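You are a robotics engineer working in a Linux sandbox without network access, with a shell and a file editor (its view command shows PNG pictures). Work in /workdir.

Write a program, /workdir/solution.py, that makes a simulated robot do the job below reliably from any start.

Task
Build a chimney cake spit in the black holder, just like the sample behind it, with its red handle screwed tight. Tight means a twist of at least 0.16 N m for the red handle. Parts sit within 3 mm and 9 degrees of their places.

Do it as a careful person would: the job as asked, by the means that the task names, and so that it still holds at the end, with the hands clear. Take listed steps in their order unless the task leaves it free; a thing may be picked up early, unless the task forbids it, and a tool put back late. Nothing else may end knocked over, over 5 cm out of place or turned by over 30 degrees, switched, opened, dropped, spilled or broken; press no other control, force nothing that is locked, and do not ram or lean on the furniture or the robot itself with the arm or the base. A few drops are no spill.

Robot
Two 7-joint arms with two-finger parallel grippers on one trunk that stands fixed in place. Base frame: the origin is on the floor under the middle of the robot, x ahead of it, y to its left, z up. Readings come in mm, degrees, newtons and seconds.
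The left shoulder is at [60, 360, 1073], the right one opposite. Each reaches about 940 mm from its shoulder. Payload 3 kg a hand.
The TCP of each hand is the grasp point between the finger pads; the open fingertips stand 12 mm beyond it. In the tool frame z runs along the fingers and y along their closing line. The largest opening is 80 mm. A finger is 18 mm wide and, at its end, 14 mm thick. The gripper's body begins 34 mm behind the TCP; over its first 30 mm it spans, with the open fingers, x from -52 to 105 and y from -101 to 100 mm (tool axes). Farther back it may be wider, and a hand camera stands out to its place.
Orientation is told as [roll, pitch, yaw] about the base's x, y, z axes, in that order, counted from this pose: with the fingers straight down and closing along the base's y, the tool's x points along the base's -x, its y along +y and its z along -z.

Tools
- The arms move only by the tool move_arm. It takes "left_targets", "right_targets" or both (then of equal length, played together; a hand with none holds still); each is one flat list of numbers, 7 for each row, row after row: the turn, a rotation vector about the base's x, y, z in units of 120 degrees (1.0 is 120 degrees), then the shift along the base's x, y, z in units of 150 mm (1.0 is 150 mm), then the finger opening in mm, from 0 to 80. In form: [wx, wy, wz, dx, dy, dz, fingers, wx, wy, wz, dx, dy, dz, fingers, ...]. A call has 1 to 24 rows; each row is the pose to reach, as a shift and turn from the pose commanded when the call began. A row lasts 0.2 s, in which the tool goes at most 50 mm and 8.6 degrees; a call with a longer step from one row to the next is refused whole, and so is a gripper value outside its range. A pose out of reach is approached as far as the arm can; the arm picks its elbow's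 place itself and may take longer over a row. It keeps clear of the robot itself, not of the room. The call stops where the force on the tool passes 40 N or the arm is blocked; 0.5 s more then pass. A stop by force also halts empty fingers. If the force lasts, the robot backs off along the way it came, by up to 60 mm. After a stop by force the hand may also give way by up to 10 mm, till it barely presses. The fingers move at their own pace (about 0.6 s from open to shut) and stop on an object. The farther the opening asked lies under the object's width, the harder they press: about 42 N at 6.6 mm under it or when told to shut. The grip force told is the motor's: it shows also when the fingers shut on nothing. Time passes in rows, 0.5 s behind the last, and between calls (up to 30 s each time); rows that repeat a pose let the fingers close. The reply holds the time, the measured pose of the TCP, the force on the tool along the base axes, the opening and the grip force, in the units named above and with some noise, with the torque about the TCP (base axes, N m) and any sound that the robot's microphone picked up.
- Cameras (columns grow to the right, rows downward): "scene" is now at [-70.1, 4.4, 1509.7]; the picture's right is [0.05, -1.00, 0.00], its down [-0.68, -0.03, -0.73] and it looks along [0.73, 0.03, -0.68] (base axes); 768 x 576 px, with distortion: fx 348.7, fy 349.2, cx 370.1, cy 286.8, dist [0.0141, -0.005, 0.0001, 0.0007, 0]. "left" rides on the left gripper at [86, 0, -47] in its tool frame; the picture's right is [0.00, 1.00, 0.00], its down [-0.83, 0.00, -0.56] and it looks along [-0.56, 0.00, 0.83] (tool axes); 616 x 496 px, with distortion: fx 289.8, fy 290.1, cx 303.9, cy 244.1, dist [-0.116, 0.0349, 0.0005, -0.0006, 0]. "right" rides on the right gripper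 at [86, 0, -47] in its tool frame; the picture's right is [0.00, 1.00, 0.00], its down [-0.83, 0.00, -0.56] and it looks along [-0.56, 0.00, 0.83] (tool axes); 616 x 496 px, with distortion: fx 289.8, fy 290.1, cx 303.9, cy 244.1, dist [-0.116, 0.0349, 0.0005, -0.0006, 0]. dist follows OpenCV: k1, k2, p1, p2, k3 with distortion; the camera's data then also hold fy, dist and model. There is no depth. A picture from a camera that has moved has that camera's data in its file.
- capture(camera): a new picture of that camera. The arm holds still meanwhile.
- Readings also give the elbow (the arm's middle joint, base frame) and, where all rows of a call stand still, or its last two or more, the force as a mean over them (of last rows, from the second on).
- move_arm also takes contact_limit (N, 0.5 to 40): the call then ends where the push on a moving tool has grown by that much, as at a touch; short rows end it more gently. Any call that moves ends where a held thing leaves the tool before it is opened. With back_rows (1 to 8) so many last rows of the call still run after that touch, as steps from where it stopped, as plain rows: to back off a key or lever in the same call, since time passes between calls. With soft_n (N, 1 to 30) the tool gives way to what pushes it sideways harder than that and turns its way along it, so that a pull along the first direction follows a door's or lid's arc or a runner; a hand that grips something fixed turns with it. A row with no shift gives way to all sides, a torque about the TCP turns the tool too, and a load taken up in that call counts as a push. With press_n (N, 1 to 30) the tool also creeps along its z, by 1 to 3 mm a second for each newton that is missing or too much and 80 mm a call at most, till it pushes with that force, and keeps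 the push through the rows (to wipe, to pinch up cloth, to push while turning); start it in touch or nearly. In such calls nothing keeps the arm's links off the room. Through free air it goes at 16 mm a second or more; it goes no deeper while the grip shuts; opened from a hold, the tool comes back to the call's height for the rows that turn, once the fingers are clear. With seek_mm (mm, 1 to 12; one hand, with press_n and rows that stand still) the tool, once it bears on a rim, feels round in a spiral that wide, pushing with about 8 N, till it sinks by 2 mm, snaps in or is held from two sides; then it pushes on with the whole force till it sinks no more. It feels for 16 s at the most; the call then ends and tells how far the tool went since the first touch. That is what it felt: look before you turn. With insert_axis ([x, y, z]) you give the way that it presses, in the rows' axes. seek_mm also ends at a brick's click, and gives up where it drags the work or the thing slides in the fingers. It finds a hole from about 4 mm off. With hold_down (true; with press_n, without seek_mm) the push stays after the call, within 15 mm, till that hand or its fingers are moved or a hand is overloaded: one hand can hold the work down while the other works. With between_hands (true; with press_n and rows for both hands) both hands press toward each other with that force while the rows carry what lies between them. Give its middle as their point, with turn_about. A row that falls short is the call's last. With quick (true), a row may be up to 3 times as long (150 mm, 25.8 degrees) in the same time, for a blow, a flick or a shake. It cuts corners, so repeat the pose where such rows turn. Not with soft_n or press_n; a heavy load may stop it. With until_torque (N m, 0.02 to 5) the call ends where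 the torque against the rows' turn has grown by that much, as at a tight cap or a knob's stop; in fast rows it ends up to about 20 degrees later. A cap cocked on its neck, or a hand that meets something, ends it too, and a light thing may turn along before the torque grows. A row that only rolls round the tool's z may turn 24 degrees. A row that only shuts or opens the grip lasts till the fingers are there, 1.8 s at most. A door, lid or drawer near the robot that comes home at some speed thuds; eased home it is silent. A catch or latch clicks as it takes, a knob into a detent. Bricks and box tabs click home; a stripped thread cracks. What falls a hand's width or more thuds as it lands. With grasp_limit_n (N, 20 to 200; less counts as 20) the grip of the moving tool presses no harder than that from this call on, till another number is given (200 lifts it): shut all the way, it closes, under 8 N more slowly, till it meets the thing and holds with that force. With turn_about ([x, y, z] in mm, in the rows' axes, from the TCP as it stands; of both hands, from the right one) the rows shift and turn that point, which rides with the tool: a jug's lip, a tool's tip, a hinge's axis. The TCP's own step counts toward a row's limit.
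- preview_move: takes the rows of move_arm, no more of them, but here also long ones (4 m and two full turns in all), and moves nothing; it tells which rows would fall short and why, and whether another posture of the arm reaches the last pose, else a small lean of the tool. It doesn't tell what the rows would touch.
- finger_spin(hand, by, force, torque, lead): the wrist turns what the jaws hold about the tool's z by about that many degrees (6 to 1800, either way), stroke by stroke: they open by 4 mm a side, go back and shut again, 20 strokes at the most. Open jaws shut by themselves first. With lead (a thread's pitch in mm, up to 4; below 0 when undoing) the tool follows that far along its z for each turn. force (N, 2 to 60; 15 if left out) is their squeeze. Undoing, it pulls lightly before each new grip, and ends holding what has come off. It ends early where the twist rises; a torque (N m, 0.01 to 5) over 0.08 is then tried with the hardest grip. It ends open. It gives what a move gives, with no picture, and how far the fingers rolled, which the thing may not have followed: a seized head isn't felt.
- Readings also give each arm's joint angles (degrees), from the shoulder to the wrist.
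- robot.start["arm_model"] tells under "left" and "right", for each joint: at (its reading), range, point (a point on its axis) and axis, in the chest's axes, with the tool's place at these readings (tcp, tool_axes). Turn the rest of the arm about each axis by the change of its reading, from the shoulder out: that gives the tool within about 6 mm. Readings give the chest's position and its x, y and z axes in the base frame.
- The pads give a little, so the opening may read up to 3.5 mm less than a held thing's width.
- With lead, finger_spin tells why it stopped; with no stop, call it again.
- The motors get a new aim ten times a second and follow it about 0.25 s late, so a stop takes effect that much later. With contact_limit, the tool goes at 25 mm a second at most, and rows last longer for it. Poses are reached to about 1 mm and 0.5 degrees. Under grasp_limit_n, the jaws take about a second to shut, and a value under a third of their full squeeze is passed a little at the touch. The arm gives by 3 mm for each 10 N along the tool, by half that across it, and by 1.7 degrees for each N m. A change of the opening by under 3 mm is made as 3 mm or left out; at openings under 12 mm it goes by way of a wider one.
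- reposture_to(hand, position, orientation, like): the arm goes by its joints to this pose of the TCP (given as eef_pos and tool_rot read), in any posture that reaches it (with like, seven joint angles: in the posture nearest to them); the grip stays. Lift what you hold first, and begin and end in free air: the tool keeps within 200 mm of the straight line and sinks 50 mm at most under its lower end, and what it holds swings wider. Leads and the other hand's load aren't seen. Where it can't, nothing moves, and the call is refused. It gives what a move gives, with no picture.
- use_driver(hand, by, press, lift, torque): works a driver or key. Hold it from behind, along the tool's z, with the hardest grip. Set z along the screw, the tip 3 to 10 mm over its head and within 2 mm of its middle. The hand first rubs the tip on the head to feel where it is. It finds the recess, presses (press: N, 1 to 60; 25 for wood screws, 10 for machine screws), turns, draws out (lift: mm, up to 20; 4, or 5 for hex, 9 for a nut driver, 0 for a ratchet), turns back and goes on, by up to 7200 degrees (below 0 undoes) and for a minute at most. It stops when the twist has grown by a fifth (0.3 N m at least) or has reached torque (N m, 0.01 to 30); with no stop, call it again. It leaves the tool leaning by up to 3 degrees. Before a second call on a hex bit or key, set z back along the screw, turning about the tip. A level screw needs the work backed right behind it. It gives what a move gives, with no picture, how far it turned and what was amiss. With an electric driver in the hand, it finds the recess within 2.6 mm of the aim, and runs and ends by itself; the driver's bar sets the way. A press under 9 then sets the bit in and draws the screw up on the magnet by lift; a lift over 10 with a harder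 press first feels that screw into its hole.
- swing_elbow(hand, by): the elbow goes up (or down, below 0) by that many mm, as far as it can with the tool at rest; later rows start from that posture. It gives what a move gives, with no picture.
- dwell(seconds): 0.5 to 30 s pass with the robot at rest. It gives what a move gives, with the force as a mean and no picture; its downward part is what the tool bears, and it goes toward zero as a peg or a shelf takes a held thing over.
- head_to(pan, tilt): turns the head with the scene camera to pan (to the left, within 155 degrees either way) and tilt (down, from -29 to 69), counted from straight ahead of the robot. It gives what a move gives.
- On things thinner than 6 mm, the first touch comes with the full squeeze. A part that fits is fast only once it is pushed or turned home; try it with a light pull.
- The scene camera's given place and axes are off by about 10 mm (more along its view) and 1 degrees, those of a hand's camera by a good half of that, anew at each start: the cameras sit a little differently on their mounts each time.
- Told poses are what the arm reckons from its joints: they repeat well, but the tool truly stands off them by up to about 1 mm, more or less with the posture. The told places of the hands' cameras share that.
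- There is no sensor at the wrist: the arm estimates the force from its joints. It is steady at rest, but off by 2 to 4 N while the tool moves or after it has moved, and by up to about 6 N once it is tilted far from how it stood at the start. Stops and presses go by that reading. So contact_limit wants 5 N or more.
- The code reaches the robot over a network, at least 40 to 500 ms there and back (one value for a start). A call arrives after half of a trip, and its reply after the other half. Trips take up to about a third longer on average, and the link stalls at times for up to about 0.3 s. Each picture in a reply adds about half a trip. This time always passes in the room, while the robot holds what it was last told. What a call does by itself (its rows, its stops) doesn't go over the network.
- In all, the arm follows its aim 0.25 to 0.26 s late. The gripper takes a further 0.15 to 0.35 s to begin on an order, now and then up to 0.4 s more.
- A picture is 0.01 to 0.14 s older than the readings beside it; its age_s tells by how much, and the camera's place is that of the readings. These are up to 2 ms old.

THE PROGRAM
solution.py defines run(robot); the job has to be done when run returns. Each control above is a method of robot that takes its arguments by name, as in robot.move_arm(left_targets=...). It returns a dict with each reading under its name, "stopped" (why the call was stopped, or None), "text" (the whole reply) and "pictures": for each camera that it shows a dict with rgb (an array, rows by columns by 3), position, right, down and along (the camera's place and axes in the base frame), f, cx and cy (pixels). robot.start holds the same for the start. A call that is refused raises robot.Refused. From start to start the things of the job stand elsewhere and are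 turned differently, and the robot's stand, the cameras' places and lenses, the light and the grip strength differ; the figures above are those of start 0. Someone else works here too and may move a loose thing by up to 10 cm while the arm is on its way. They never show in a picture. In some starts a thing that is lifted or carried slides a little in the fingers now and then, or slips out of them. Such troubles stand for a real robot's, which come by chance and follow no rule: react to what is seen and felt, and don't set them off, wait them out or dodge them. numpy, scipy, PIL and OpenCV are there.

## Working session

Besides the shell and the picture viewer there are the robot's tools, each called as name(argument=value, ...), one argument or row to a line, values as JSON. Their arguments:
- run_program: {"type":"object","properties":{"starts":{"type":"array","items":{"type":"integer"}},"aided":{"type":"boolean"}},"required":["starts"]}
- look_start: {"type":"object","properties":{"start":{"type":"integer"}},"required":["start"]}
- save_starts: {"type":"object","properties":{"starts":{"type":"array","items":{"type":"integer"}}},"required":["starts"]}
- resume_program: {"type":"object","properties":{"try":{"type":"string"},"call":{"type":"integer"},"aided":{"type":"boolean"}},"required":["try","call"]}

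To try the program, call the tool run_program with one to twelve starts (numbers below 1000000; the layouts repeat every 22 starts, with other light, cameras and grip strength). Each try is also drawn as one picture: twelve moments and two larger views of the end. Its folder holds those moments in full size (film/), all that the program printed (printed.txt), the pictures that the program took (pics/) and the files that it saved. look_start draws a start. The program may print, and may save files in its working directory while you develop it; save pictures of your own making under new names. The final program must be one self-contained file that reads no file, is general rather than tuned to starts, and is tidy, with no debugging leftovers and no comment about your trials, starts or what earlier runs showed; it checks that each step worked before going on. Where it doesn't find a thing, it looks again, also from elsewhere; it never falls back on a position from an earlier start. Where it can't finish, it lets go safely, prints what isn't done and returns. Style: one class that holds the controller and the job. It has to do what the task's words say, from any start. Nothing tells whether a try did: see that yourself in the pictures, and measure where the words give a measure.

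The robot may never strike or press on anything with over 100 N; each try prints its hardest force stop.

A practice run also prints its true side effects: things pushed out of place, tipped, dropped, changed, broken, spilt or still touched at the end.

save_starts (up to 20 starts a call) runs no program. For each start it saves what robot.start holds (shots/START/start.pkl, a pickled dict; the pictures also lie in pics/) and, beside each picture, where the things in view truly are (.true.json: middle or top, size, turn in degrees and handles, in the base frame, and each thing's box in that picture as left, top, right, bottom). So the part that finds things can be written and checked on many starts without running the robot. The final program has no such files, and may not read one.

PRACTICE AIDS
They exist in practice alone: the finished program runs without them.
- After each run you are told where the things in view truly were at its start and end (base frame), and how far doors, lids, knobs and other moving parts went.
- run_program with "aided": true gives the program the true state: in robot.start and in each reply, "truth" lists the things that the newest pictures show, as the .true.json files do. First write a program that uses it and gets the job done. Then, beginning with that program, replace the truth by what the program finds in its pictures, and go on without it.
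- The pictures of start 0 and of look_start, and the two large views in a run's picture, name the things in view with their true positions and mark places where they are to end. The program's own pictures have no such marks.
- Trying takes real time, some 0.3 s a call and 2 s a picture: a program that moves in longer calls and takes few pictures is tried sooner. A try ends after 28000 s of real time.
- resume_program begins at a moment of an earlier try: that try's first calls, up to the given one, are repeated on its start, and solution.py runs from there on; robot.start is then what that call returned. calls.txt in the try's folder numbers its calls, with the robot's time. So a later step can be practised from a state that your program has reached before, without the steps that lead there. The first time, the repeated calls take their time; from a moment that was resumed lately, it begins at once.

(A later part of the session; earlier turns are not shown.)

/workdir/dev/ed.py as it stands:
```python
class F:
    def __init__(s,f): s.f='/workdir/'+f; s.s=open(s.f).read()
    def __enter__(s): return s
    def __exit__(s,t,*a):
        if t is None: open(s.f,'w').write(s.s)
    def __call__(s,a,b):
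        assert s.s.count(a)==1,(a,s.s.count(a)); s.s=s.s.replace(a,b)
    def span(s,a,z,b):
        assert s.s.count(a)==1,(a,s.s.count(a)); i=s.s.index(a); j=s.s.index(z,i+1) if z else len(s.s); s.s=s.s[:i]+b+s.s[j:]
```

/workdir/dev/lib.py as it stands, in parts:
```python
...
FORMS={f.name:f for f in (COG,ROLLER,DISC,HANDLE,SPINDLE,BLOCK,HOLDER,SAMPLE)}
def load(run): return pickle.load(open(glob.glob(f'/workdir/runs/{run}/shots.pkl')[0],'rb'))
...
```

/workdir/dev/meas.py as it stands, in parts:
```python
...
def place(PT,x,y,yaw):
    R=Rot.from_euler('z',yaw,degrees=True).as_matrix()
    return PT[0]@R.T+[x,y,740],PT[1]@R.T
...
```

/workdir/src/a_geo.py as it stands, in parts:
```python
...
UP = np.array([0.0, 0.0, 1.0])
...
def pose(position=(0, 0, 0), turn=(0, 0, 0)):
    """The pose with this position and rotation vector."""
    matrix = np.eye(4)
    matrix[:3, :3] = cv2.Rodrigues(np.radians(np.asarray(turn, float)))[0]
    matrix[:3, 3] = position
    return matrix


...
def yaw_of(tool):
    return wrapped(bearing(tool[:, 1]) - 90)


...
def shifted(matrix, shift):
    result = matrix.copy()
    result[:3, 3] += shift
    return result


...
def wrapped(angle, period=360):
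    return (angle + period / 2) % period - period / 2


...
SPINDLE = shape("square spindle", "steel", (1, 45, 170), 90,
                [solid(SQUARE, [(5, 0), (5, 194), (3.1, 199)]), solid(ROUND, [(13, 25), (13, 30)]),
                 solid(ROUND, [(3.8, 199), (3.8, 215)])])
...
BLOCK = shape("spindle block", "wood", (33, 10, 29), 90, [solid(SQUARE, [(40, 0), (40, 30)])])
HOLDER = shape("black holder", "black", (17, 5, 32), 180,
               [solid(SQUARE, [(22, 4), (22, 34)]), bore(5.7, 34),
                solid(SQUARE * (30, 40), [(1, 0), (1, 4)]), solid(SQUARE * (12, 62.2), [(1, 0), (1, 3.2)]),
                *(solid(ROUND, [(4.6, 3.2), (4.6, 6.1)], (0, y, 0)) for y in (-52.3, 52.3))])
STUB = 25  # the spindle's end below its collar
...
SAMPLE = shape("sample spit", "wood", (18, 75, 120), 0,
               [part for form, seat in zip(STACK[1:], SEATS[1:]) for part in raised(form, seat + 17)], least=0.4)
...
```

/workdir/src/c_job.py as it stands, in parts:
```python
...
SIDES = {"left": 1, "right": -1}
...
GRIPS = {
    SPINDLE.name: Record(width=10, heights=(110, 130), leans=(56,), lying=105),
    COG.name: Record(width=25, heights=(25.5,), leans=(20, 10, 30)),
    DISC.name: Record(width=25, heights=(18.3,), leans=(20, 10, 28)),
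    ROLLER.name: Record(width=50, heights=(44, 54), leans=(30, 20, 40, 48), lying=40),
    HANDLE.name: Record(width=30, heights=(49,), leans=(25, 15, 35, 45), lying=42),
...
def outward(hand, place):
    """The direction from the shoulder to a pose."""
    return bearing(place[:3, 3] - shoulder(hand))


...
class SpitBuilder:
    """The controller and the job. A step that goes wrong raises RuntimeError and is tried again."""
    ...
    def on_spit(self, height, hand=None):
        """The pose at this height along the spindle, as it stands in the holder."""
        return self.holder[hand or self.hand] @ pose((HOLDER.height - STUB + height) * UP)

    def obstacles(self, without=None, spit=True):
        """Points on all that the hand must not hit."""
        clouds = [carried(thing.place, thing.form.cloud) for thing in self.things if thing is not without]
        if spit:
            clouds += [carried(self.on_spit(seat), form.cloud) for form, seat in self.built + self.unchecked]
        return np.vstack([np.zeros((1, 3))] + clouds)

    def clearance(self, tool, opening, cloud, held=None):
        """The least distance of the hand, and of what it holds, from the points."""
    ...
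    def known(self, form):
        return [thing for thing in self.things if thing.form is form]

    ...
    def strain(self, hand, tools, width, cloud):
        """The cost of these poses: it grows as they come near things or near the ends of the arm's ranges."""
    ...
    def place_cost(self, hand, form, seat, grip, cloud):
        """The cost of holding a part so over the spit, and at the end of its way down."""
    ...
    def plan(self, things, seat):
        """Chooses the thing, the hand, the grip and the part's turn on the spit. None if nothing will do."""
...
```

```bash
cd /workdir && sed -n 305,525p src/c_job.py
```

```text
    def take_stock(self, view):
        """Brings the list of things on the table up to date with what this picture shows."""
        fixed = ([HOLDER] if self.holder else []) + ([SAMPLE] if self.built and self.known(SAMPLE) else [])
        for form, seat in self.built + self.unchecked:
            claim(view, form, self.on_spit(seat))
        for form in (HOLDER, SAMPLE, BLOCK, SPINDLE, HANDLE, ROLLER, COG, DISC):
            if not any(form is other for other in fixed):
                found = self.sightings(view, form)
                kept = [thing for thing in self.known(form) if not self.is_gone(view, thing)
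                        and all(distance(form, thing.place, new.place) > 45 for new in found)]
                self.things = [thing for thing in self.things if thing.form is not form]
                self.things += (found + kept)[:self.loose_count(form)]
            if form is SAMPLE and self.known(form):
                claim(view, form, self.known(form)[0].place)

    def survey(self, hand, spot=SURVEYS[0]):
        """Looks over the table from above."""
        x, y, yaw = spot
        self.use(hand)
        self.opening[hand] = 80.0
        self.travel(tool_pose((x, y * SIDES[hand], self.table + 320), yaw * SIDES[hand], 8), settle=2)
        self.take_stock(self.look())
        self.raise_elbow()

    def look_around(self, wanted, what):
        """Surveys the table from one place after the other until wanted() gives something, and returns that."""
        result, hands = wanted(), sorted(SIDES, key=lambda hand: hand != self.hand)
        lookouts = [(hand, spot) for spots in (SURVEYS[:2], SURVEYS[2:]) for hand in hands for spot in spots]
        while not result:
            if not lookouts:
                raise RuntimeError(f"no {what.name} is to be seen within reach")
            self.survey(*lookouts.pop(0))
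            result = wanted()
        return result

    def calibrate(self, attempt):
        """Measures the holder, and the place of the hand's camera, from several sides."""
        hand, holder, views = self.hand, self.known(HOLDER)[0], []
        self.mount[hand][:] = 0
        for away, yaw, lean in ((260, 0, 0), (160, 50, 0), (120, -20, 25), (130, 10, 45), (160, -70, 0)):
            target = holder.place[:3, 3] + (30 + 0.5 * lean) * UP
            self.travel(self.viewpoint(target, away + 15 * attempt, (yaw - 12 * attempt) * SIDES[hand], lean), settle=3)
            views.append(self.look())
        place = fit(views, HOLDER, holder.place, (10, 10, 10, 0, 0, 5), reaches=(20, 3, 2, 2), mount=self.mount[hand],
                    matches=[loose_match(view, HOLDER, holder.place) for view in views])
        if min(likeness(view, HOLDER, place) for view in views) < 0.25:
            raise RuntimeError("the pictures of the holder do not agree")
        self.holder[hand] = holder.place = place
        self.table = np.mean([place[2, 3] for place in self.holder.values()])
        self.survey(hand)
        return True

    def close_look(self, thing):
        """A thing that the hand stands over, measured exactly; None if it is no longer as it was."""
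        view, form = self.look(), thing.form
        self.forget(thing)
        self.take_stock(view)
        for now in self.known(form):
            if now.view is view and distance(form, now.place, thing.place) < 15:
                place = exact_pose(view, form, now.place)
                alike = [place @ pose(turn=yaw * UP) for yaw in range(0, 360, form.symmetry or 1)]
                now.place = min(alike, key=lambda trial: np.linalg.norm(trial - thing.place))
                if np.linalg.norm(difference(thing.place, now.place)[1]) < 12:
                    return now
        return None

    def sense_grip(self):
        """Looks whether the part has slid or tipped in the fingers, and takes that into account."""
        held, form, tool, view = self.held, self.held.form, self.tool(), self.look()
        if not self.is_holding():
            raise RuntimeError(f"the {form.name} has left the fingers")
        expected = tool @ held.in_tool
        slides = lattice(np.arange(-10, 11), np.arange(-36, 13)) @ [np.cross(tool[:3, 1], UP), UP]
        tipped = [tool @ pose(turn=(0, tip, 0)) @ held.in_tool for tip in np.arange(-24, 25, 1.5)]
        trials = [fit([view], form, expected, (0.3, 0.3, 0.3, 0.3, 0, 0.3), tool, (4, 3, 2)),
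                  best_fit(view, form, [expected], slides, (2, 0.3, 2, 0.3, 0, 0.3), tool),
                  best_fit(view, form, tipped, slides, (2, 0.3, 2, 0.3, 3, 0.3), tool)]
        DEBUG.append([likeness(view, form, trial) for trial in trials])
        best = np.argmax([likeness(view, form, trial) - doubt for trial, doubt in zip(trials, (0, 0.08, 0.16))])
        if best > 0 or distance(form, trials[0], expected) > 2.5:
            held.in_tool = between_pads(np.linalg.inv(tool) @ trials[best])

    def lift_over(self, form, height):
        """Looks for a part at this height on the spit. Returns how far over it the part is, or None."""
        expected, outline = self.on_spit(height), SMOOTH_COG if form is COG else form
        target = expected[:3, 3] + min(form.height / 2, 60) * UP
        self.opening[self.hand] = 80.0
        for aside in (0, 35, -35):
            self.travel(self.viewpoint(target, 190, outward(self.hand, expected) + aside, 25), settle=2)
            view = self.look()
            place = best_fit(view, outline, [expected], np.outer(np.arange(-4, 9, 0.5), UP), (0.7, 0.7, 3, 0, 0, 0))
            DEBUG.append((likeness(view, outline, place), colour_share(view, form, place)))
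            if likeness(view, outline, place) > 0.35 and (form.colour == "steel" or colour_share(view, form, place) > 0.6):
                return place[2, 3] - expected[2, 3]
        return None

    # --- planning

    def strain(self, hand, tools, width, cloud):
        """The cost of these poses: it grows as they come near things or near the ends of the arm's ranges."""
        reach = min(spare_reach(hand, tool) for tool in tools)
        twist = wrapped(SIDES[hand] * (yaw_of(tools[0]) - outward(hand, tools[0])) + 45) - 45
        if reach < 0 or not -190 < twist < 100:
            return np.inf
        room = min(self.clearance(tool, opening_for(width), cloud) for tool in tools)
        if room < 4:
            return np.inf
        return 120 / room + 40 / (reach + 10) + (twist / 70) ** 2

    @staticmethod
    def approach(thing, grasp):
        """The poses that lead to a grasp: where the part is looked at, and where the last straight way begins."""
        if stance(thing.place) == 0:
            return shifted(grasp, 100 * UP), shifted(grasp, 50 * UP)
        if thing.form is SPINDLE:
            ahead = heading(yaw_of(grasp))
            return tool_pose(grasp[:3, 3] - 80 * ahead + 30 * UP, yaw_of(grasp), 28), shifted(grasp, -40 * ahead)
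        return shifted(grasp, 60 * UP - 60 * grasp[:3, 2]), shifted(grasp, 50 * UP)

    def grips(self, thing):
        """The ways to hold a thing for the spit, the best first: lists of the tool's poses in its frame."""
        spec = GRIPS[thing.form.name]
        if stance(thing.place) < 0:
            return []
        if stance(thing.place) > 0:
            yaws = np.arange(0, 360, 90 if thing.form is SPINDLE else 10)
            return [[tool_pose(height * UP, yaw, lean) for yaw in yaws]
                    for height, lean in itertools.product(spec.heights, spec.leans)]
        point = within(thing.place, self.grasp_point(thing, spec.lying))
        return [[tool_pose(point, bearing(-thing.place[2, :3]), lean)] for lean in (56, 48)]

    def grasp_point(self, thing, height):
        """That point of a fallen part's axis, raised so far that the fingertips stay off the table."""
        return np.maximum(carried(thing.place, height * UP), (-np.inf, -np.inf, self.table + 18))

    def rescue_grips(self, thing):
        """Further ways to hold a fallen part: the tool's pose in its frame, and the width between the pads."""
        form, length = thing.form, thing.form.height
        if stance(thing.place) < 0:
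            holds = [(0, yaw, 57) for yaw in range(0, 360, 18)]
        else:
            holds = [(share * length, yaw, GRIPS[form.name].width) for share, yaw in lattice(np.linspace(0.22, 0.78, 7), (0, 180))]
            holds += [(length / 2, yaw, length) for yaw in (90, 270) if length < 78]
        leans = (0, 15, 28) if stance(thing.place) < 0 else (0, 15, 28, 35, -15, -28, -42, -54)
        return [(np.linalg.inv(thing.place) @ tool_pose(self.grasp_point(thing, height), yaw_of(thing.place) + yaw, lean),
                 width) for height, yaw, width in holds for lean in leans]

    def pick_cost(self, hand, thing, grip, width, cloud):
        grasp = thing.place @ grip
        if self.headroom(grasp) < 5:
            return np.inf
        return self.strain(hand, [grasp, *self.approach(thing, grasp)], width, cloud)

    def place_cost(self, hand, form, seat, grip, cloud):
        """The cost of holding a part so over the spit, and at the end of its way down."""
        width = GRIPS[form.name].width
        over = self.on_spit((STUB if form is SPINDLE else SPINDLE.height) + 35, hand) @ grip
        low = self.on_spit(seat, hand) @ grip
        twist = wrapped(yaw_of(over) - outward(hand, over))
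        if abs(twist) > 70:
            return np.inf
        if form is SPINDLE or seat + grip[2, 3] > SPINDLE.height - 22:
            return self.strain(hand, [over, low], width, cloud) + (twist / 35) ** 2
        guided = self.strain(hand, [over, tool_pose(low[:3, 3], yaw_of(low), GUIDE_LEAN)], width, cloud)
        return min(guided, 20 + self.strain(hand, [over], width, cloud)) + (twist / 35) ** 2

    def plan(self, things, seat):
        """Chooses the thing, the hand, the grip and the part's turn on the spit. None if nothing will do."""
        best = None
        for thing, hand in itertools.product(things, SIDES):
            form, width = thing.form, GRIPS[thing.form.name].width
            around, beside = self.obstacles(thing), self.obstacles(thing, spit=False)
            for rank, grips in enumerate(self.grips(thing)):
                for grip in grips:
                    cost = self.pick_cost(hand, thing, grip, width, around) + 0.5 * rank + 0.5 * (hand != self.hand)
                    for turn in range(0, 360, form.symmetry or 20):
                        if cost < (best.cost - 2.5 if best else np.inf):
                            total = cost + self.place_cost(hand, form, seat, pose(turn=turn * UP) @ grip, beside)
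                            if total < (best.cost if best else np.inf):
                                best = Record(cost=total, thing=thing, hand=hand, grip=grip, width=width, turn=turn,
                                              aside=None)
        return best

    def plan_rescue(self, things):
        """Plans to take up a fallen part just as it lies. None if nothing will do.

        A part on its side is to be laid down again where, and how, the hand can take it for the spit.
        """
        plans = []
        for thing in (thing for thing in things if stance(thing.place) < 1):
            cloud = self.obstacles(thing)
            for hand, (grip, width) in itertools.product(SIDES, self.rescue_grips(thing)):
                off_middle = abs(grip[2, 3] - thing.form.height / 2)
                cost = self.pick_cost(hand, thing, grip, width, cloud) + width / 10 + off_middle / 10
                plans.append(Record(cost=cost, thing=thing, hand=hand, grip=grip, width=width, turn=0, aside=None))
        for plan in sorted((plan for plan in plans if plan.cost < np.inf), key=lambda plan: plan.cost):
            if stance(plan.thing.place) < 0:
                return plan
            plan.aside = self.place_aside(plan)
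            if plan.aside is not None:
                return plan
        return None

    def place_aside(self, plan):
        """The best free pose on the table for a part that lies on its side, or None."""
        form, cloud, best, best_cost = plan.thing.form, self.obstacles(plan.thing), None, np.inf
        lying = fallen_poses(form)[0]
        for x, y, turn in lattice((620, 670, 720), np.arange(120, 400, 65) * SIDES[plan.hand], range(0, 360, 30)):
            aside = Record(form=form, place=pose((x, y, self.table), turn * UP) @ lying)
            axis = carried(aside.place, np.outer(np.linspace(0, form.height, 8), UP))
            if axis[:, 0].min() > 565 and np.linalg.norm(axis[:, None] - cloud, axis=2).min() > 45:
                cost = (self.pick_cost(plan.hand, aside, plan.grip, plan.width, cloud)
                        + self.pick_cost(plan.hand, aside, self.grips(aside)[0][0], GRIPS[form.name].width, cloud))
                if cost < best_cost:
                    best, best_cost = aside.place, cost
        return best

    # --- handling

    def is_holding(self):
        return self.held is not None and abs(self.gap() - self.held.width) < 5
```

```bash
cd /workdir && cat src/b_vis.py; ls runs | tail -30
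```

```text
# ----------------------------------------------------------------------------------------- vision

# Ranges of log(red / green), log(green / blue) and log(green), each counted from the table's own.
COLOURS = {
    "brass": ((0.0, 0.9, -1.2), (0.7, 9, 9)),
    "wood": ((0.2, 0.3, -1.0), (0.65, 1.3, 9)),
    "red": ((0.7, -9, -9), (9, 9, 9)),
    "black": ((-9, -9, -9), (0.45, 0.7, -0.45)),
    "steel": ((0.03, 0.0, -1.0), (0.7, 1.0, 9)),  # it mirrors what stands near
}
CAMERA_IN_TOOL = np.array([[0, -0.827, -0.562, 86], [1, 0, 0, 0], [0, -0.562, 0.827, -47], [0, 0, 0, 1]])
MOUNT_SPREAD = np.array([4, 4, 8, 0.6, 0.6, 0.6])  # how far a camera usually sits off its told place and axes
GAMMA = 1.8


def make_view(picture, mount, gap):
    """A hand camera's picture, made ready for matching.

    mount is the camera's correction: a shift and a rotation vector in its own frame.
    """
    left, _, right = np.linalg.svd(np.column_stack([picture[axis] for axis in ("right", "down", "along")]))
    told = pose(picture["position"])
    told[:3, :3] = left @ right
    rgb = np.asarray(picture["rgb"], np.float32)
    view = Record(told=told, mount=mount, edge_maps={}, colour_maps={}, image=cv2.GaussianBlur(rgb, (0, 0), 0.7),
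                  light=cv2.GaussianBlur((rgb / 255) ** GAMMA, (0, 0), 0.7),
                  focal=np.array([picture["f"], picture.get("fy", picture["f"])]),
                  centre=np.array([picture["cx"], picture["cy"]]), dist=picture.get("dist", np.zeros(5)))
    view.free = np.zeros(rgb.shape[:2], np.float32)
    view.free[3:-3, 3:-3] = 1
    if gap is not None:
        for side in (-1, 1):
            finger = np.vstack([lattice((-11, 11), (gap / 2 - 3, gap / 2 + 15), (15, -10)),
                                lattice((-15, 15), (gap / 2 + 3, gap / 2 + 45), (-34,))]) * (1, side, 1)
            blot_out(view.free, project(view, carried(told @ np.linalg.inv(CAMERA_IN_TOOL), finger)))
    view.unclaimed = view.free.copy()
    return view


def blot_out(mask, pixels):
    cv2.fillConvexPoly(mask, cv2.convexHull(pixels.astype(np.int32)), 0)


def claim(view, form, place):
    """Keeps the part of the picture that shows this thing from being taken for another one."""
    blot_out(view.unclaimed, project(view, carried(place, form.edges[:, 0])))


def camera_pose(view):
    return view.told @ pose(view.mount[:3], view.mount[3:6])


def project(view, points):
    """Pixels of points in the base frame; far outside the picture for those behind the camera."""
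    local = within(camera_pose(view), points)
    depth = np.maximum(local[..., 2], 0.3 * np.hypot(local[..., 0], local[..., 1]) + 1e-6)
    x, y = local[..., 0] / depth, local[..., 1] / depth
    k1, k2, p1, p2, k3 = view.dist
    square = x * x + y * y
    radial = 1 + square * (k1 + square * (k2 + square * k3))
    bent = np.stack([x * radial + 2 * p1 * x * y + p2 * (square + 2 * x * x),
                     y * radial + 2 * p2 * x * y + p1 * (square + 2 * y * y)], -1)
    return bent * view.focal + view.centre


def sample(image, pixels):
    """The image's values at a two-dimensional array of pixels; 0 outside it."""
    if pixels.size == 0:
        return np.zeros(pixels.shape[:2] + image.shape[2:])
    return cv2.remap(image, pixels.astype(np.float32), None, cv2.INTER_LINEAR)


def projected_edges(view, points, directions):
    """Pixels of edge points, and the normals of the edges in the picture."""
    pixels = project(view, points)
    along = unit(project(view, points + 0.1 * directions) - pixels)
    return pixels, along[..., ::-1] * (1, -1)


def tints(rgb):
    red, green, blue = np.moveaxis(np.log(rgb + 4), -1, 0)
    return np.stack([red - green, green - blue, green], -1)


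def colour_map(view, colour):
    """1 where the picture has that colour, else 0."""
    if colour not in view.colour_maps:
        low, high = COLOURS[colour]
        tint = tints(view.image) - view.table_tint
        view.colour_maps[colour] = ((tint > low) & (tint < high)).all(2) * view.free
    return view.colour_maps[colour]


def edge_map(view, blur):
    """For each pixel cos and sin of twice the gradient's angle, faded where the gradient is weak."""
    if blur not in view.edge_maps:
        smooth = np.log(cv2.GaussianBlur(view.image, (0, 0), blur) + 40)
        gx, gy = (cv2.Sobel(smooth, cv2.CV_32F, *order, scale=1 / 8) for order in ((1, 0), (0, 1)))
        xx, yy, xy = (gx * gx).sum(2), (gy * gy).sum(2), (gx * gy).sum(2)
        weight = view.free / (xx + yy + (0.06 / (1 + blur)) ** 2)
        view.edge_maps[blur] = np.dstack([(xx - yy) * weight, 2 * xy * weight, view.free])
    return view.edge_maps[blur]


def edge_scores(view, form, place, shifts, blur, count=150):
    """How well the picture shows the shape's edges (up to 1), for each shift from that pose."""
    points, directions = contour(form, within(place, camera_pose(view)[:3, 3]), count)
    points = carried(place, points)
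    nx, ny = projected_edges(view, points, directions @ place[:3, :3].T)[1].T
    scores = []
    for batch in batches(shifts, 300):
        found = sample(edge_map(view, blur), project(view, points + batch[:, None]))
        total = found[..., 0] @ (nx * nx - ny * ny) + found[..., 1] @ (2 * nx * ny)
        scores.append(total / np.maximum(found[..., 2].sum(1), 0.6 * len(points) + 1))
    return np.concatenate(scores)


def likeness(view, form, place):
    return edge_scores(view, form, place, [(0, 0, 0)], form.blur, 400)[0]


def covered(view, mask, points):
    """The share of the points whose pixels are set in the mask."""
    return sample(mask, project(view, points)[None]).mean()


def colour_share(view, form, place):
    return covered(view, colour_map(view, form.colour), carried(place, form.core))


def match_edges(view, form, place, reach):
    """Pairs points on the shape's edges with the picture's edges within reach pixels of them."""
    points, directions = contour(form, within(place, camera_pose(view)[:3, 3]), 500)
    pixels, normals = projected_edges(view, carried(place, points), directions @ place[:3, :3].T)
    offsets = np.arange(-reach - 1, reach + 1.01, 0.5)
    across = pixels[:, None] + offsets[:, None] * normals[:, None]
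    along = (normals[:, ::-1] * (1, -1))[:, None]
    profile = sum(sample(view.light, across + side * along) for side in (-1, 0, 1)) / 3
    slope = np.linalg.norm(profile[:, 2:] - profile[:, :-2], axis=2)
    before, middle, after = slope[:, :-2], slope[:, 1:-1], slope[:, 2:]
    contrast = middle / GAMMA / (profile[:, 2:-2].mean(2) + (40/255)**GAMMA)
    merit = np.where((middle >= before) & (middle > after) & (contrast > 0.03), contrast / (contrast + 0.1), 0)
    best = np.arange(len(points)), (merit * np.exp(-(offsets[2:-2] / reach) ** 2)).argmax(1)
    fine = 0.25 * (after - before)[best] / np.maximum((2 * middle - before - after)[best], 1e-6)
    found = pixels + (offsets[2:-2][best[1]] + fine)[:, None] * normals
    good = (merit[best] > 0) & (sample(view.free, across).min(1) > 0.99)
    return Record(view=view, points=points[good], pixels=found[good], normals=(normals * merit[best][:, None] ** 0.5)[good])


def misfit(matches, place):
    return np.concatenate([((project(m.view, carried(place, m.points)) - m.pixels) * m.normals).sum(1) for m in matches])


def fit(views, form, place, spread, frame=None, reaches=(5, 3, 2, 2), mount=None, matches=None):
    """The pose near this one that fits the pictures best.

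    spread tells how far it may be expected to shift along and turn about the axes of frame (its own,
    if none is given). With mount, that camera correction is fitted along, in place.
    The edges are matched anew for each of the reaches, except where first matches are given.
    """
    frame = place if frame is None else frame
    rest = np.linalg.inv(frame) @ place
    spread = np.r_[spread, MOUNT_SPREAD * (mount is not None)]
    loose = np.eye(12)[spread > 0] * spread

    def placed(values):
        change = values @ loose
        if mount is not None:
            mount[:] = change[6:]
        return frame @ pose(change[:3], change[3:6]) @ rest

    def errors(values, pairs, scale):
        off = misfit(pairs, placed(values)) / scale
        return np.r_[np.sign(off) * np.sqrt(np.log1p(off * off)), values]

    values = np.zeros(len(loose))
    for reach in reaches:
        pairs = matches or [match_edges(view, form, placed(values), reach) for view in views]
        values = least_squares(errors, values, args=(pairs, reach / 3), xtol=1e-3, ftol=1e-4).x
        matches = None
    return placed(values)


def best_fit(view, form, places, shifts, spread, frame=None):
    """Tries each of the poses with each of the shifts, fits the likeliest ones and returns the best."""
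    scores = np.array([edge_scores(view, form, place, shifts, max(form.blur, 1.2), 300) for place in places])
    likeliest = zip(*np.unravel_index(np.argsort(-scores, axis=None)[:4], scores.shape))
    fits = [fit([view], form, shifted(places[row], shifts[column]), spread, frame, (3, 2, 2))
            for row, column in likeliest]
    return max(fits, key=partial(likeness, view, form))


def loose_match(view, form, place):
    """Matches the shape's edges in a picture whose camera may be off by a few centimetres."""
    shifts = lattice(np.arange(-27, 28, 1.5), np.arange(-27, 28, 1.5), np.arange(-32, 33, 4)) @ view.told[:3, :3].T
    return match_edges(view, form, best_fit(view, form, [place], shifts, (3, 3, 3, 1, 1, 2)), 2)


def with_bore(view, form, place):
    """The pose of a part, turned about its axis so that its square hole is as the picture shows it."""
    if not has_bore(form) or stance(place) == 0:
        return place
    turned = best_fit(view, bore_of(form), [place @ pose(turn=yaw * UP) for yaw in range(-45, 45, 5)],
                      lattice(range(-2, 3), range(-2, 3), [0]), (1, 1, 0, 0, 0, 10))
    return shifted(turned, place[:3, 3] - turned[:3, 3])


def search(view, form, rests, spots):
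    """The poses at which the picture shows the shape, each with its likeness.

    rests are the poses that it can have at the origin; they are tried at each of the spots.
    """
    colours = colour_map(view, form.colour) * view.unclaimed

    def coloured(candidates, points, share):
        return np.vstack([batch[sample(colours, project(view, points + batch[:, None])).mean(1) > share]
                          for batch in batches(candidates, 4000)])

    spots = coloured(spots, carried(rests[0], form.core) if stance(rests[0]) else middle(form, rests[0])[None], 0.5)
    trials = []
    for rest in rests:
        likely = coloured(spots, carried(rest, form.core), 0.55)
        cells = likely // 80 @ (1, 1000, 0)
        for cell in np.unique(cells):
            group = likely[cells == cell]
            scores = edge_scores(view, form, shifted(rest, group.mean(0)), group - group.mean(0), max(form.blur, 1.2))
            trials.append((scores.max(), shifted(rest, group[scores.argmax()])))
    places = []
    for _, place in sorted(trials, key=lambda trial: -trial[0]):
        if len(places) < 5 and all(distance(form, place, other) > 25 + form.height / 5 for other in places):
            place = fit([view], form, place, (4, 4, 0, 0, 0, 10), pose(middle(form, place)), (3, 2))
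            places.append(with_bore(view, form, place))
    places = [place for place in places if in_sight(view, form, place) > (0.9 if form.height < 100 else 0.4)]
    DEBUG.append((form.name,[(round(likeness(view, form, b),2),middle(form,b)[:2].round()) for b in places]))
    return [place for place in places if likeness(view, form, place) > form.least]

DEBUG=[]

def stray_spindle(view, spots, stands):
    """The pose of a spindle that may be in one of the stands, or stand or lie anywhere else; or None."""
    form, trials = STRAY_SPINDLE, [(0.2, place) for place in stands]
    trials += [(0.12, place) for place in search(view, form, upright_poses(form)[::2], spots)]
    for line in search(view, form, fallen_poses(form), spots[::3]):
        centre = pose(middle(form, line))
        ways = [centre @ pose(turn=turn * UP) @ np.linalg.inv(centre) @ line for turn in (-1, 0, 1, 179, 180, 181)]
        shifts = lattice(np.arange(-90, 90, 1.5), (-2, 0, 2)) @ [heading(yaw_of(line)), line[:3, 1]]
        trials.append((0, best_fit(view, form, ways, shifts, (3, 3, 0, 0, 0, 2), centre)))
    DEBUG.append(('stray',[(likeness(view, form, p)+(b>0)+(b>.15),p) for b,p in trials]))
    trials = [(likeness(view, form, place) + credit, place) for credit, place in trials]
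    score, place = max(trials, key=lambda trial: trial[0], default=(0, None))
    return place if score > 0.48 else None


def evidence(view, form, place):
    """The likeness, with special weight on the square hole: its place tells which way up a part is."""
    shows_bore = has_bore(form) and stance(place) != 0
    return likeness(view, form, place) + likeness(view, bore_of(form) if shows_bore else form, place)


def in_sight(view, form, place):
    """The share of the shape that lies in the picture and isn't hidden by the fingers."""
    return covered(view, view.free, carried(place, form.cloud))


def exact_pose(view, form, place):
    """The pose of a part that has been found in a picture from close by."""
    if form.height > 20:
        return fit([view], form, place, (1, 1, 0, 0, 0, 0), pose(place[:3, 3]), (3, 2))
    shifts = lattice(range(-14, 15), range(-14, 15), [0])
    fits = [best_fit(view, form, [side @ pose(turn=yaw * UP) for yaw in range(0, 18, 3)], shifts, (1, 1, 0, 0, 0, 2))
            for side in (place, turned_over(form, place))]
    return max((with_bore(view, form, trial) for trial in fits), key=partial(evidence, view, form))
021_start6
021_start7
021_start8
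022_start0
022_start4
022_start6
022_start9
023_start10
023_start11
023_start12
023_start13
024_start14
024_start16
024_start17
024_start19
024_start20
025_start21
026_start23
026_start24
026_start25
026_start27
026_start29
026_start36
026_start37
026_start38
026_start39
026_start40
026_start41
026_start42
027_start2
```

```bash
cd /workdir && ls shots dev; cat dev/lib.py; python3 - <<'E'
import json,glob
f=sorted(glob.glob('shots/0/pics/*true.json')); print(f); print(json.dumps(json.load(open(f[-1])))[:1500])
E
grep -n "plan\|cost\|!!\|pic" runs/026_start29/log.txt | head -50
```

```text
dev:
a.png
b.png
base.py
cam.py
col.py
ed.py
hold.py
hook.py
lib.py
m0.png
m1.png
meas.py
mont.py
mounts.pkl
prof.py
q0.pkl
side.py
t1.py
t10.py
t11.py
t2.py
t3.py
t4.py
t5.py
t6.py
t7.py
t8.py
t9.py
tab.py
tab2.py

shots:
0
1
10
11
12
13
14
15
16
17
18
19
2
20
21
3
4
5
6
7
8
9
import pickle,time,sys,glob,json
exec(open('/workdir/src/a_geo.py').read()+open('/workdir/src/b_vis.py').read()+open('/workdir/src/c_job.py').read())
np.set_printoptions(precision=2,suppress=True,linewidth=170)
FORMS={f.name:f for f in (COG,ROLLER,DISC,HANDLE,SPINDLE,BLOCK,HOLDER,SAMPLE)}
def load(run): return pickle.load(open(glob.glob(f'/workdir/runs/{run}/shots.pkl')[0],'rb'))
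def vw(x):
    p=dict(x['pic']); p['rgb']=cv2.imdecode(p['rgb'],1)
    v=make_view(p,x['mount'][:6],None if x['held'] else x['gap']); v.table_tint=x['tint']; v.rgb=p['rgb']
    return v
def draw(v,items,sc=1,crop=None):
    im=cv2.resize(np.ascontiguousarray(v.rgb[...,::-1]),None,fx=sc,fy=sc,interpolation=cv2.INTER_CUBIC)
    for i,(form,pl) in enumerate(items):
        P,_=contour(form,within(pl,camera_pose(v)[:3,3]),500)
        uv=(project(v,carried(pl,P))+.5)*sc-.5
        for u in np.rint(uv).astype(int):
            if 0<=u[0]<im.shape[1] and 0<=u[1]<im.shape[0]: im[u[1],u[0]]=[(0,255,0),(255,0,255),(255,255,0)][i%3]
    if crop:
        c=(uv.min(0)+uv.max(0))/2; im=cv2.getRectSubPix(im,(crop,crop),tuple(np.rint(c)+.5*(crop%2==0)))
    return im
def sheet(ims,cols,f='/workdir/dev/a.png'):
    ims=list(ims)
    while len(ims)%cols: ims.append(ims[0]*0)
    cv2.imwrite(f,np.vstack([np.hstack(ims[i:i+cols]) for i in range(0,len(ims),cols)]))
def replay(run,upto,upset=True,first=None):
    b=SpitBuilder.__new__(SpitBuilder); b.things=[]; b.upset=False; b.unchecked=[]; b.views=[]; b.held=None; S=load(run)
    for i,x in enumerate(S[:upto+1]):
        if x['tag'][-1].split(':')[0] not in('survey','close_look') or 14<i<(first or upto-2) or i<7: continue
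        b.upset=upset and i>14
        v=vw(x); b.hand=x['hand']; b.holder=x['holder']; b.table=x['table']; b.built=[(FORMS[n],z) for n,z in x['built']]
        if not b.things: b.things=[Record(form=HOLDER,place=b.holder['left'],view=None)]
        b.take_stock(v)
    return b,v
['shots/0/pics/000_left.true.json', 'shots/0/pics/000_right.true.json', 'shots/0/pics/000_scene.true.json']
{"time_s": 0.0, "things": [{"name": "square spindle", "centre": [877.0, -105.0, 852.0], "size": [26.0, 26.0, 215.0], "yaw": -75.0, "tilt": 0, "foot_top_z": [745.0, 960.0], "box": [420, 213, 431, 267]}, {"name": "brass cog", "centre": [677.0, 128.0, 749.0], "size": [54.0, 54.0, 18.0], "yaw": -91.0, "tilt": 0, "foot_top_z": [740.0, 758.0], "box": [339, 302, 358, 317]}, {"name": "wooden roller", "centre": [776.0, 144.0, 771.0], "size": [50.0, 50.0, 62.0], "yaw": -106.0, "tilt": 0, "foot_top_z": [740.0, 802.0], "box": [338, 269, 354, 293]}, {"name": "guard disc", "centre": [723.0, -177.0, 747.0], "size": [58.0, 58.0, 14.0], "yaw": -41.0, "tilt": 0, "foot_top_z": [740.0, 754.0], "box": [440, 297, 459, 311]}, {"name": "wooden roller", "centre": [803.0, 225.0, 771.0], "size": [50.0, 50.0, 62.0], "yaw": -124.0, "tilt": 0, "foot_top_z": [740.0, 802.0], "box": [313, 263, 330, 287]}, {"name": "guard disc", "centre": [708.0, 265.0, 747.0], "size": [58.0, 58.0, 14.0], "yaw": -126.0, "tilt": 0, "foot_top_z": [740.0, 754.0], "box": [296, 295, 315, 308]}, {"name": "red handle", "centre": [645.0, -254.0, 777.0], "size": [30.0, 30.0, 75.0], "yaw": -97.0, "tilt": 0, "foot_top_z": [740.0, 815.0], "box": [475, 303, 489, 327]}]}
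4:   4.6  pic 0 [ 10   3  11 118  -4  51  23]
9:  16.9  pic 1 [ 13   3   8 118  -4  51  23]
13:  25.9  pic 2 [22 43  9 74 -7 63 33]
15:  28.8  pic 3 [27 64  0 48  0 67 77]
17:  33.0  pic 4 [ 21  52   7  84 -21  21  22]
19:  35.5  pic 5 [ 62  56 -40  94 -23   9  77]
21:  39.3  pic 6 [ 15  66  24  50 -24  68 -36]
24:  50.4   pic 7 [  0   3  21 118  -5  51  24]
30:  64.0  pic 8 [22 44 10 74 -8 63 33]
32:  66.8  pic 9 [27 65  1 47 -1 68 77]
34:  70.3  pic 10 [ 20  52   8  84 -21  21  22]
36:  72.8  pic 11 [ 62  56 -40  94 -24   9  79]
38:  76.7  pic 12 [ 15  67  24  48 -24  69 -36]
41:  87.7   pic 13 [ -2   4  24 118  -6  51  24]
45:  93.5  pick left square spindle 0
46:  93.5   plan left square spindle 0
47:  93.5     -> right cost 7.9 [ 823.7 -181.2  854.8] y71 l56 turn 0
52: 100.0     pic 14 [  3  43   1  86  36  45 -92]
64: 112.2     pic 15 [  51   70  -35   44  165  -29 -119]
74: 128.9    !! off [ 22.8  -1.5 -22.8] [ 0.3 -9.  -0. ] [46.7, 68.1, -22.9, 45.7, 162.4, -32.9, -123.8] [304.1, -147.9, 1120.1] [-0.2, -1.3, 2.5]
75: 128.9    !! ERROR the arm fell short in install:square spindle put_on>release
80: 135.1    !! off [ 113.5  134.3 -155.1] [  0.5 -34.1   0.9] [44.9, 57.5, -18.4, 58.3, 162.7, -32.3, -129.3] [297.0, -161.0, 1177.0] [0.0, -1.5, 2.3]
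81: 135.1    !! ERROR the arm fell short in install:square spindle survey>travel
86: 140.4    !! off [ 106.8  127.  -148.3] [  0.5 -32.6   0.8] [44.0, 55.0, -17.0, 60.9, 162.8, -32.8, -130.8] [296.2, -166.2, 1188.9] [-0.2, -0.3, 1.7]
87: 140.4    !! ERROR the arm fell short in install:square spindle survey>travel
92: 145.7    !! off [ 100.3  120.1 -141.4] [  1.  -31.3   0.8] [42.9, 52.4, -15.6, 63.8, 163.2, -32.8, -132.2] [294.0, -172.8, 1203.2] [-0.1, -0.9, 3.1]
93: 145.7    !! ERROR the arm fell short in install:square spindle survey>travel
98: 150.9    !! off [  94.6  112.9 -135.2] [  1.2 -30.3   1.3] [42.0, 49.8, -14.4, 66.7, 163.1, -32.6, -133.7] [290.9, -178.9, 1216.2] [-1.0, -2.0, 3.1]
99: 150.9    !! ERROR the arm fell short in install:square spindle survey>travel
104: 156.2    !! off [  87.9  106.  -128.8] [  1.7 -29.3   1.1] [41.1, 47.3, -13.3, 69.6, 163.4, -32.4, -134.6] [289.0, -186.1, 1228.0] [-0.1, -1.4, 3.1]
105: 156.2    !! ERROR the arm fell short in install:square spindle survey>travel
110: 161.6    !! off [  82.1   99.8 -124.2] [  1.7 -28.3   1.1] [40.3, 45.5, -12.4, 71.7, 163.5, -32.8, -135.5] [285.9, -190.9, 1237.0] [-0.7, -0.9, 3.1]
111: 161.6    !! ERROR the arm fell short in install:square spindle survey>travel
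116: 166.9    !! off [  78.4   96.1 -120.7] [  1.7 -27.8   1. ] [39.9, 44.4, -11.9, 72.9, 163.5, -33.0, -135.9] [284.9, -194.9, 1241.9] [-0.2, -0.9, 2.2]
117: 166.9    !! ERROR the arm fell short in install:square spindle survey>travel
122: 172.2    !! off [  74.7   92.5 -118.4] [  2.1 -27.5   1.3] [39.3, 42.9, -11.3, 74.8, 163.6, -32.3, -136.6] [283.0, -199.1, 1250.0] [-0.7, -2.3, 2.3]
123: 172.2    !! ERROR the arm fell short in install:square spindle survey>travel
126: 178.6   !! off [  72.9   89.4 -115.9] [  2.1 -27.    1.4] [38.6, 42.3, -10.7, 75.2, 163.7, -32.7, -137.2] [283.0, -202.0, 1251.8] [-1.2, -1.5, 2.0]
127: 178.6   !! ERROR the arm fell short in survey:right travel
```

```bash
cd /workdir && python3 - <<'E'
import json,glob
for s in range(22):
    T=json.load(open(f'shots/{s}/pics/000_scene.true.json'))
    if s==0: print(T.keys(),[t['name'] for t in T['things']])
    print(s,[(t['name'].split()[-1][:3],int(t['centre'][0]),int(t['centre'][1]),int(t['yaw'])%90) for t in T['things']])
E
grep -h "stock" runs/026_start*/log.txt | grep -o "spit\[[^]]*\]" | sort | uniq -c | sort -rn | head -20; cat dev/t11.py | head -30
```

```text
dict_keys(['time_s', 'things']) ['square spindle', 'brass cog', 'wooden roller', 'guard disc', 'wooden roller', 'guard disc', 'red handle']
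0 [('spi', 877, -105, 15), ('cog', 677, 128, 89), ('rol', 776, 144, 74), ('dis', 723, -177, 49), ('rol', 803, 225, 56), ('dis', 708, 265, 54), ('han', 645, -254, 83)]
1 [('spi', 825, -134, 56), ('cog', 674, 93, 16), ('rol', 801, 110, 71), ('dis', 643, -44, 7), ('rol', 801, 296, 46), ('dis', 662, 292, 79), ('han', 734, -215, 14), ('spi', 951, 229, 18), ('blo', 825, -134, 56)]
2 [('spi', 914, -185, 67), ('cog', 671, 90, 28), ('rol', 809, 108, 34), ('dis', 721, -208, 41), ('rol', 792, 209, 5), ('dis', 601, 205, 82), ('han', 603, -166, 60), ('spi', 952, 241, 62)]
3 [('spi', 895, -130, 61), ('cog', 633, 85, 81), ('rol', 823, 136, 47), ('dis', 755, -139, 3), ('rol', 851, 234, 30), ('dis', 651, 227, 9), ('han', 718, -276, 79)]
4 [('spi', 847, -123, 5), ('cog', 716, 65, 17), ('rol', 782, 175, 40), ('dis', 678, -30, 45), ('rol', 755, 276, 32), ('dis', 671, 165, 73), ('han', 619, -247, 16), ('spi', 995, 148, 36), ('blo', 847, -123, 5)]
5 [('spi', 815, -220, 14), ('cog', 732, 130, 12), ('rol', 844, 138, 46), ('dis', 614, -84, 23), ('rol', 850, 280, 63), ('dis', 713, 259, 72), ('han', 717, -200, 16), ('blo', 815, -220, 14)]
6 [('spi', 809, -239, 78), ('cog', 684, 16, 1), ('rol', 836, 159, 30), ('dis', 691, -194, 61), ('rol', 743, 293, 28), ('dis', 620, 253, 55), ('han', 644, -305, 77), ('blo', 809, -239, 78), ('spi', 937, 70, 2)]
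7 [('spi', 824, -181, 71), ('cog', 641, 60, 5), ('rol', 776, 126, 19), ('dis', 654, -89, 61), ('rol', 883, 257, 87), ('dis', 705, 243, 49), ('han', 730, -183, 88), ('blo', 824, -181, 71), ('spi', 966, 116, 60)]
8 [('spi', 898, -204, 67), ('cog', 658, 61, 32), ('rol', 755, 131, 76), ('dis', 700, -182, 25), ('rol', 760, 300, 26), ('dis', 613, 252, 55), ('han', 748, -309, 59)]
9 [('spi', 871, -186, 36), ('cog', 710, 116, 38), ('rol', 830, 154, 31), ('dis', 723, -177, 12), ('rol', 750, 297, 6), ('dis', 699, 215, 5), ('han', 739, -263, 1), ('lid', 675, -970, 0)]
10 [('spi', 933, -106, 85), ('cog', 622, 127, 5), ('rol', 709, 66, 13), ('dis', 708, -171, 36), ('rol', 773, 324, 44), ('dis', 626, 228, 16), ('han', 662, -313, 2), ('spi', 948, 212, 11)]
11 [('spi', 807, -161, 13), ('cog', 647, 171, 81), ('rol', 822, 186, 5), ('dis', 648, -33, 62), ('rol', 943, 232, 75), ('dis', 723, 221, 88), ('han', 611, -165, 27), ('blo', 807, -161, 13)]
12 [('spi', 916, -135, 88), ('cog', 701, 180, 7), ('rol', 822, 164, 82), ('dis', 787, -141, 25), ('rol', 769, 277, 0), ('dis', 694, 257, 6), ('han', 724, -303, 6)]
13 [('spi', 869, -150, 11), ('cog', 608, 70, 19), ('rol', 806, 168, 87), ('dis', 670, -162, 39), ('rol', 713, 282, 80), ('dis', 685, 195, 24), ('han', 695, -249, 50), ('blo', 869, -150, 11)]
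14 [('spi', 835, -232, 82), ('cog', 602, 104, 26), ('rol', 739, 190, 23), ('dis', 711, -207, 43), ('rol', 837, 299, 74), ('dis', 654, 264, 67), ('han', 681, -292, 71), ('blo', 835, -232, 82), ('spi', 924, 8, 66)]
15 [('spi', 826, -132, 72), ('cog', 615, 82, 51), ('rol', 733, 105, 29), ('dis', 628, -112, 2), ('rol', 884, 281, 58), ('dis', 720, 222, 24), ('han', 690, -187, 78), ('blo', 826, -132, 72)]
16 [('spi', 811, -175, 28), ('cog', 626, 87, 54), ('rol', 777, 132, 0), ('dis', 690, -54, 25), ('rol', 849, 170, 77), ('dis', 714, 227, 9), ('han', 826, -296, 88), ('blo', 811, -175, 28)]
17 [('spi', 927, -168, 67), ('cog', 733, 164, 37), ('rol', 716, 75, 1), ('dis', 637, -35, 65), ('rol', 849, 323, 60), ('dis', 611, 242, 7), ('han', 650, -166, 70), ('blo', 927, -168, 67), ('spi', 918, 26, 79)]
18 [('spi', 863, -152, 61), ('cog', 651, 141, 88), ('rol', 742, 102, 22), ('dis', 665, -125, 64), ('rol', 861, 311, 50), ('dis', 709, 294, 8), ('han', 716, -335, 20), ('blo', 863, -152, 61)]
19 [('spi', 845, -171, 10), ('cog', 682, 73, 31), ('rol', 829, 115, 2), ('dis', 683, -63, 40), ('rol', 831, 208, 25), ('dis', 688, 238, 70), ('han', 864, -306, 9), ('blo', 845, -171, 10)]
20 [('spi', 848, -121, 20), ('cog', 770, 91, 86), ('rol', 760, 188, 6), ('dis', 639, -129, 25), ('rol', 808, 299, 51), ('dis', 666, 122, 80), ('han', 797, -238, 69), ('blo', 848, -121, 20)]
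21 [('spi', 913, -141, 2), ('cog', 831, 78, 45), ('rol', 713, 114, 88), ('dis', 638, -48, 27), ('rol', 817, 212, 68), ('dis', 728, 270, 0), ('han', 736, -159, 51)]
     22 spit[1022   96]
     15 spit[971  75]
     15 spit[952 228]
     15 spit[919  26]
      3 spit[962 120]
      3 spit[961  78]
      3 spit[953 229]
      3 spit[884  34]
      3 spit[1067  148]
      3 spit[1033   94]
      2 spit[969 115]
      2 spit[1055  146]
      1 spit[963 234]
      1 spit[940 215]
exec(open('dev/lib.py').read())
import resource
S=load('026_start23'); t=time.time(); loose_match(vw(S[3]),HOLDER,pose((770,0,740))); print(resource.getrusage(0).ru_maxrss//1024,'MB',time.time()-t)
```

```bash
cd /workdir && cp -r src src_027 && python3 - <<'E'
exec(open('dev/ed.py').read())
with F('src/c_job.py') as f:
    f('''def spare_reach(hand, tool):''','''def twist_of(hand, tool):
    """How far the tool's yaw departs from the direction in which the arm reaches out."""
    return wrapped(yaw_of(tool) - outward(hand, tool))


def spare_reach(hand, tool):''')
    f('''wrapped(SIDES[hand] * (yaw_of(tools[0]) - outward(hand, tools[0])) + 45) - 45''','''wrapped(SIDES[hand] * twist_of(hand, tools[0]) + 45) - 45''')
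    f('''    def place_cost(self, hand, form, seat, grip, cloud):
        """The cost of holding a part so over the spit, and at the end of its way down."""
        width = GRIPS[form.name].width
        over = self.on_spit((STUB if form is SPINDLE else SPINDLE.height) + 35, hand) @ grip
        low = self.on_spit(seat, hand) @ grip
        twist = wrapped(yaw_of(over) - outward(hand, over))
        if abs(twist) > 70:
            return np.inf
        if form is SPINDLE or seat + grip[2, 3] > SPINDLE.height - 22:
            return self.strain(hand, [over, low], width, cloud) + (twist / 35) ** 2
''','''    def place_cost(self, hand, thing, seat, turn, grip, cloud):
        """The cost of holding a part so over the spit, and at the end of its way down."""
        form, width, turned = thing.form, GRIPS[thing.form.name].width, pose(turn=turn * UP) @ grip
        over = self.on_spit((STUB if form is SPINDLE else SPINDLE.height) + 35, hand) @ turned
        low = self.on_spit(seat, hand) @ turned
        twist = twist_of(hand, over)
        if abs(twist) > 70:
            return np.inf
        if form is SPINDLE:  # swung across the arm's plane at so much lean, the wrist flips over
            flips = np.sign(twist) * twist_of(hand, thing.place @ grip) < -5
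            return self.strain(hand, [over, low], width, cloud) + (twist / 35) ** 2 + 8 * flips
        if seat + grip[2, 3] > SPINDLE.height - 22:
            return self.strain(hand, [over, low], width, cloud) + (twist / 35) ** 2
''')
    f('self.place_cost(hand, form, seat, pose(turn=turn * UP) @ grip, beside)','self.place_cost(hand, thing, seat, turn, grip, beside)')
E
cat > dev/t12.py <<'E'
exec(open('dev/lib.py').read())
def world(s):
    T=json.load(open(f'shots/{s}/pics/000_scene.true.json'))['things']
    b=SpitBuilder.__new__(SpitBuilder); b.things=[]; b.upset=False; b.unchecked=[]; b.held=None; b.built=[]; b.hand='left'; b.table=740
    b.holder={h:pose((770,0,740)) for h in SIDES}
    b.things.append(Record(form=HOLDER,place=pose((770,0,740))))
    for t in T[:7]:
        f=FORMS[t['name']]; b.things.append(Record(form=f,place=pose(np.array(t['centre'])-f.height/2*UP,t['yaw']*UP)))
    b.things.append(Record(form=BLOCK,place=shifted(b.things[1].place,-5*UP)))
    S=[t['centre'][:2] for t in T[7:] if 'spit' in t['name']] or [(990,100)]
    b.things.append(Record(form=SAMPLE,place=pose((*S[0],740))))
    return b
if __name__=='__main__' and len(sys.argv)==1:
  for s in range(22):
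    b=world(s); p=b.plan(b.known(SPINDLE),0); g=p.thing.place@p.grip; o=b.on_spit(0,p.hand)@pose(turn=p.turn*UP)@p.grip
    print(s,p.hand,'cost %.1f'%p.cost,g[:3,3],'yaw %.0f twist %.0f -> %.0f'%(yaw_of(g),twist_of(p.hand,g),twist_of(p.hand,o)),'room %.0f'%b.clearance(g,29,b.obstacles(p.thing)),'reach %.0f'%spare_reach(p.hand,g))
E
python3 dev/t12.py
```

```text
0 right cost 7.3 [ 877.  -105.   854.5] yaw 15 twist -2 -> -27 room 50 reach 53
1 right cost 7.8 [ 825.  -134.   874.5] yaw -34 twist -50 -> -27 room 50 reach 83
2 right cost 7.6 [ 914.  -185.   854.5] yaw -23 twist -35 -> -27 room 50 reach 29
3 right cost 8.6 [ 895.  -130.   874.5] yaw -29 twist -44 -> -27 room 50 reach 26
4 right cost 6.9 [ 847.  -123.   854.5] yaw 5 twist -12 -> -27 room 50 reach 86
5 right cost 10.3 [ 815.  -220.   874.5] yaw -76 twist -87 -> -27 room 50 reach 19
6 right cost 7.2 [ 809.  -239.   874.5] yaw -12 twist -21 -> -27 room 50 reach 152
7 right cost 11.8 [ 824.  -181.   874.5] yaw 71 twist 58 -> 63 room 50 reach 80
8 right cost 7.3 [ 898.  -204.   854.5] yaw -23 twist -34 -> -27 room 50 reach 49
9 right cost 9.2 [ 871.  -186.   874.5] yaw -54 twist -66 -> -27 room 50 reach 17
10 right cost 10.9 [ 933.  -106.   874.5] yaw -5 twist -21 -> -27 room 50 reach 5
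11 right cost 10.8 [ 807.  -161.   874.5] yaw 13 twist -2 -> -27 room 50 reach 138
12 right cost 7.9 [ 916.  -135.   854.5] yaw -2 twist -17 -> -27 room 44 reach 25
13 right cost 8.8 [ 869.  -150.   874.5] yaw 11 twist -4 -> -27 room 50 reach 78
14 right cost 7.7 [ 835.  -232.   854.5] yaw -8 twist -17 -> -27 room 38 reach 122
15 right cost 7.5 [ 826.  -132.   874.5] yaw -18 twist -35 -> -27 room 50 reach 104
16 right cost 9.1 [ 811.  -175.   874.5] yaw -62 twist -76 -> -27 room 50 reach 45
17 right cost 9.3 [ 927.  -168.   874.5] yaw -23 twist -35 -> -27 room 45 reach 16
18 right cost 7.8 [ 863.  -152.   874.5] yaw -29 twist -44 -> -27 room 50 reach 63
19 right cost 6.7 [ 845.  -171.   854.5] yaw 10 twist -4 -> -27 room 50 reach 100
20 right cost 7.3 [ 848.  -121.   874.5] yaw 20 twist 3 -> -27 room 50 reach 90
21 right cost 17.1 [ 913.  -141.   874.5] yaw 2 twist -12 -> -27 room 37 reach 34
```

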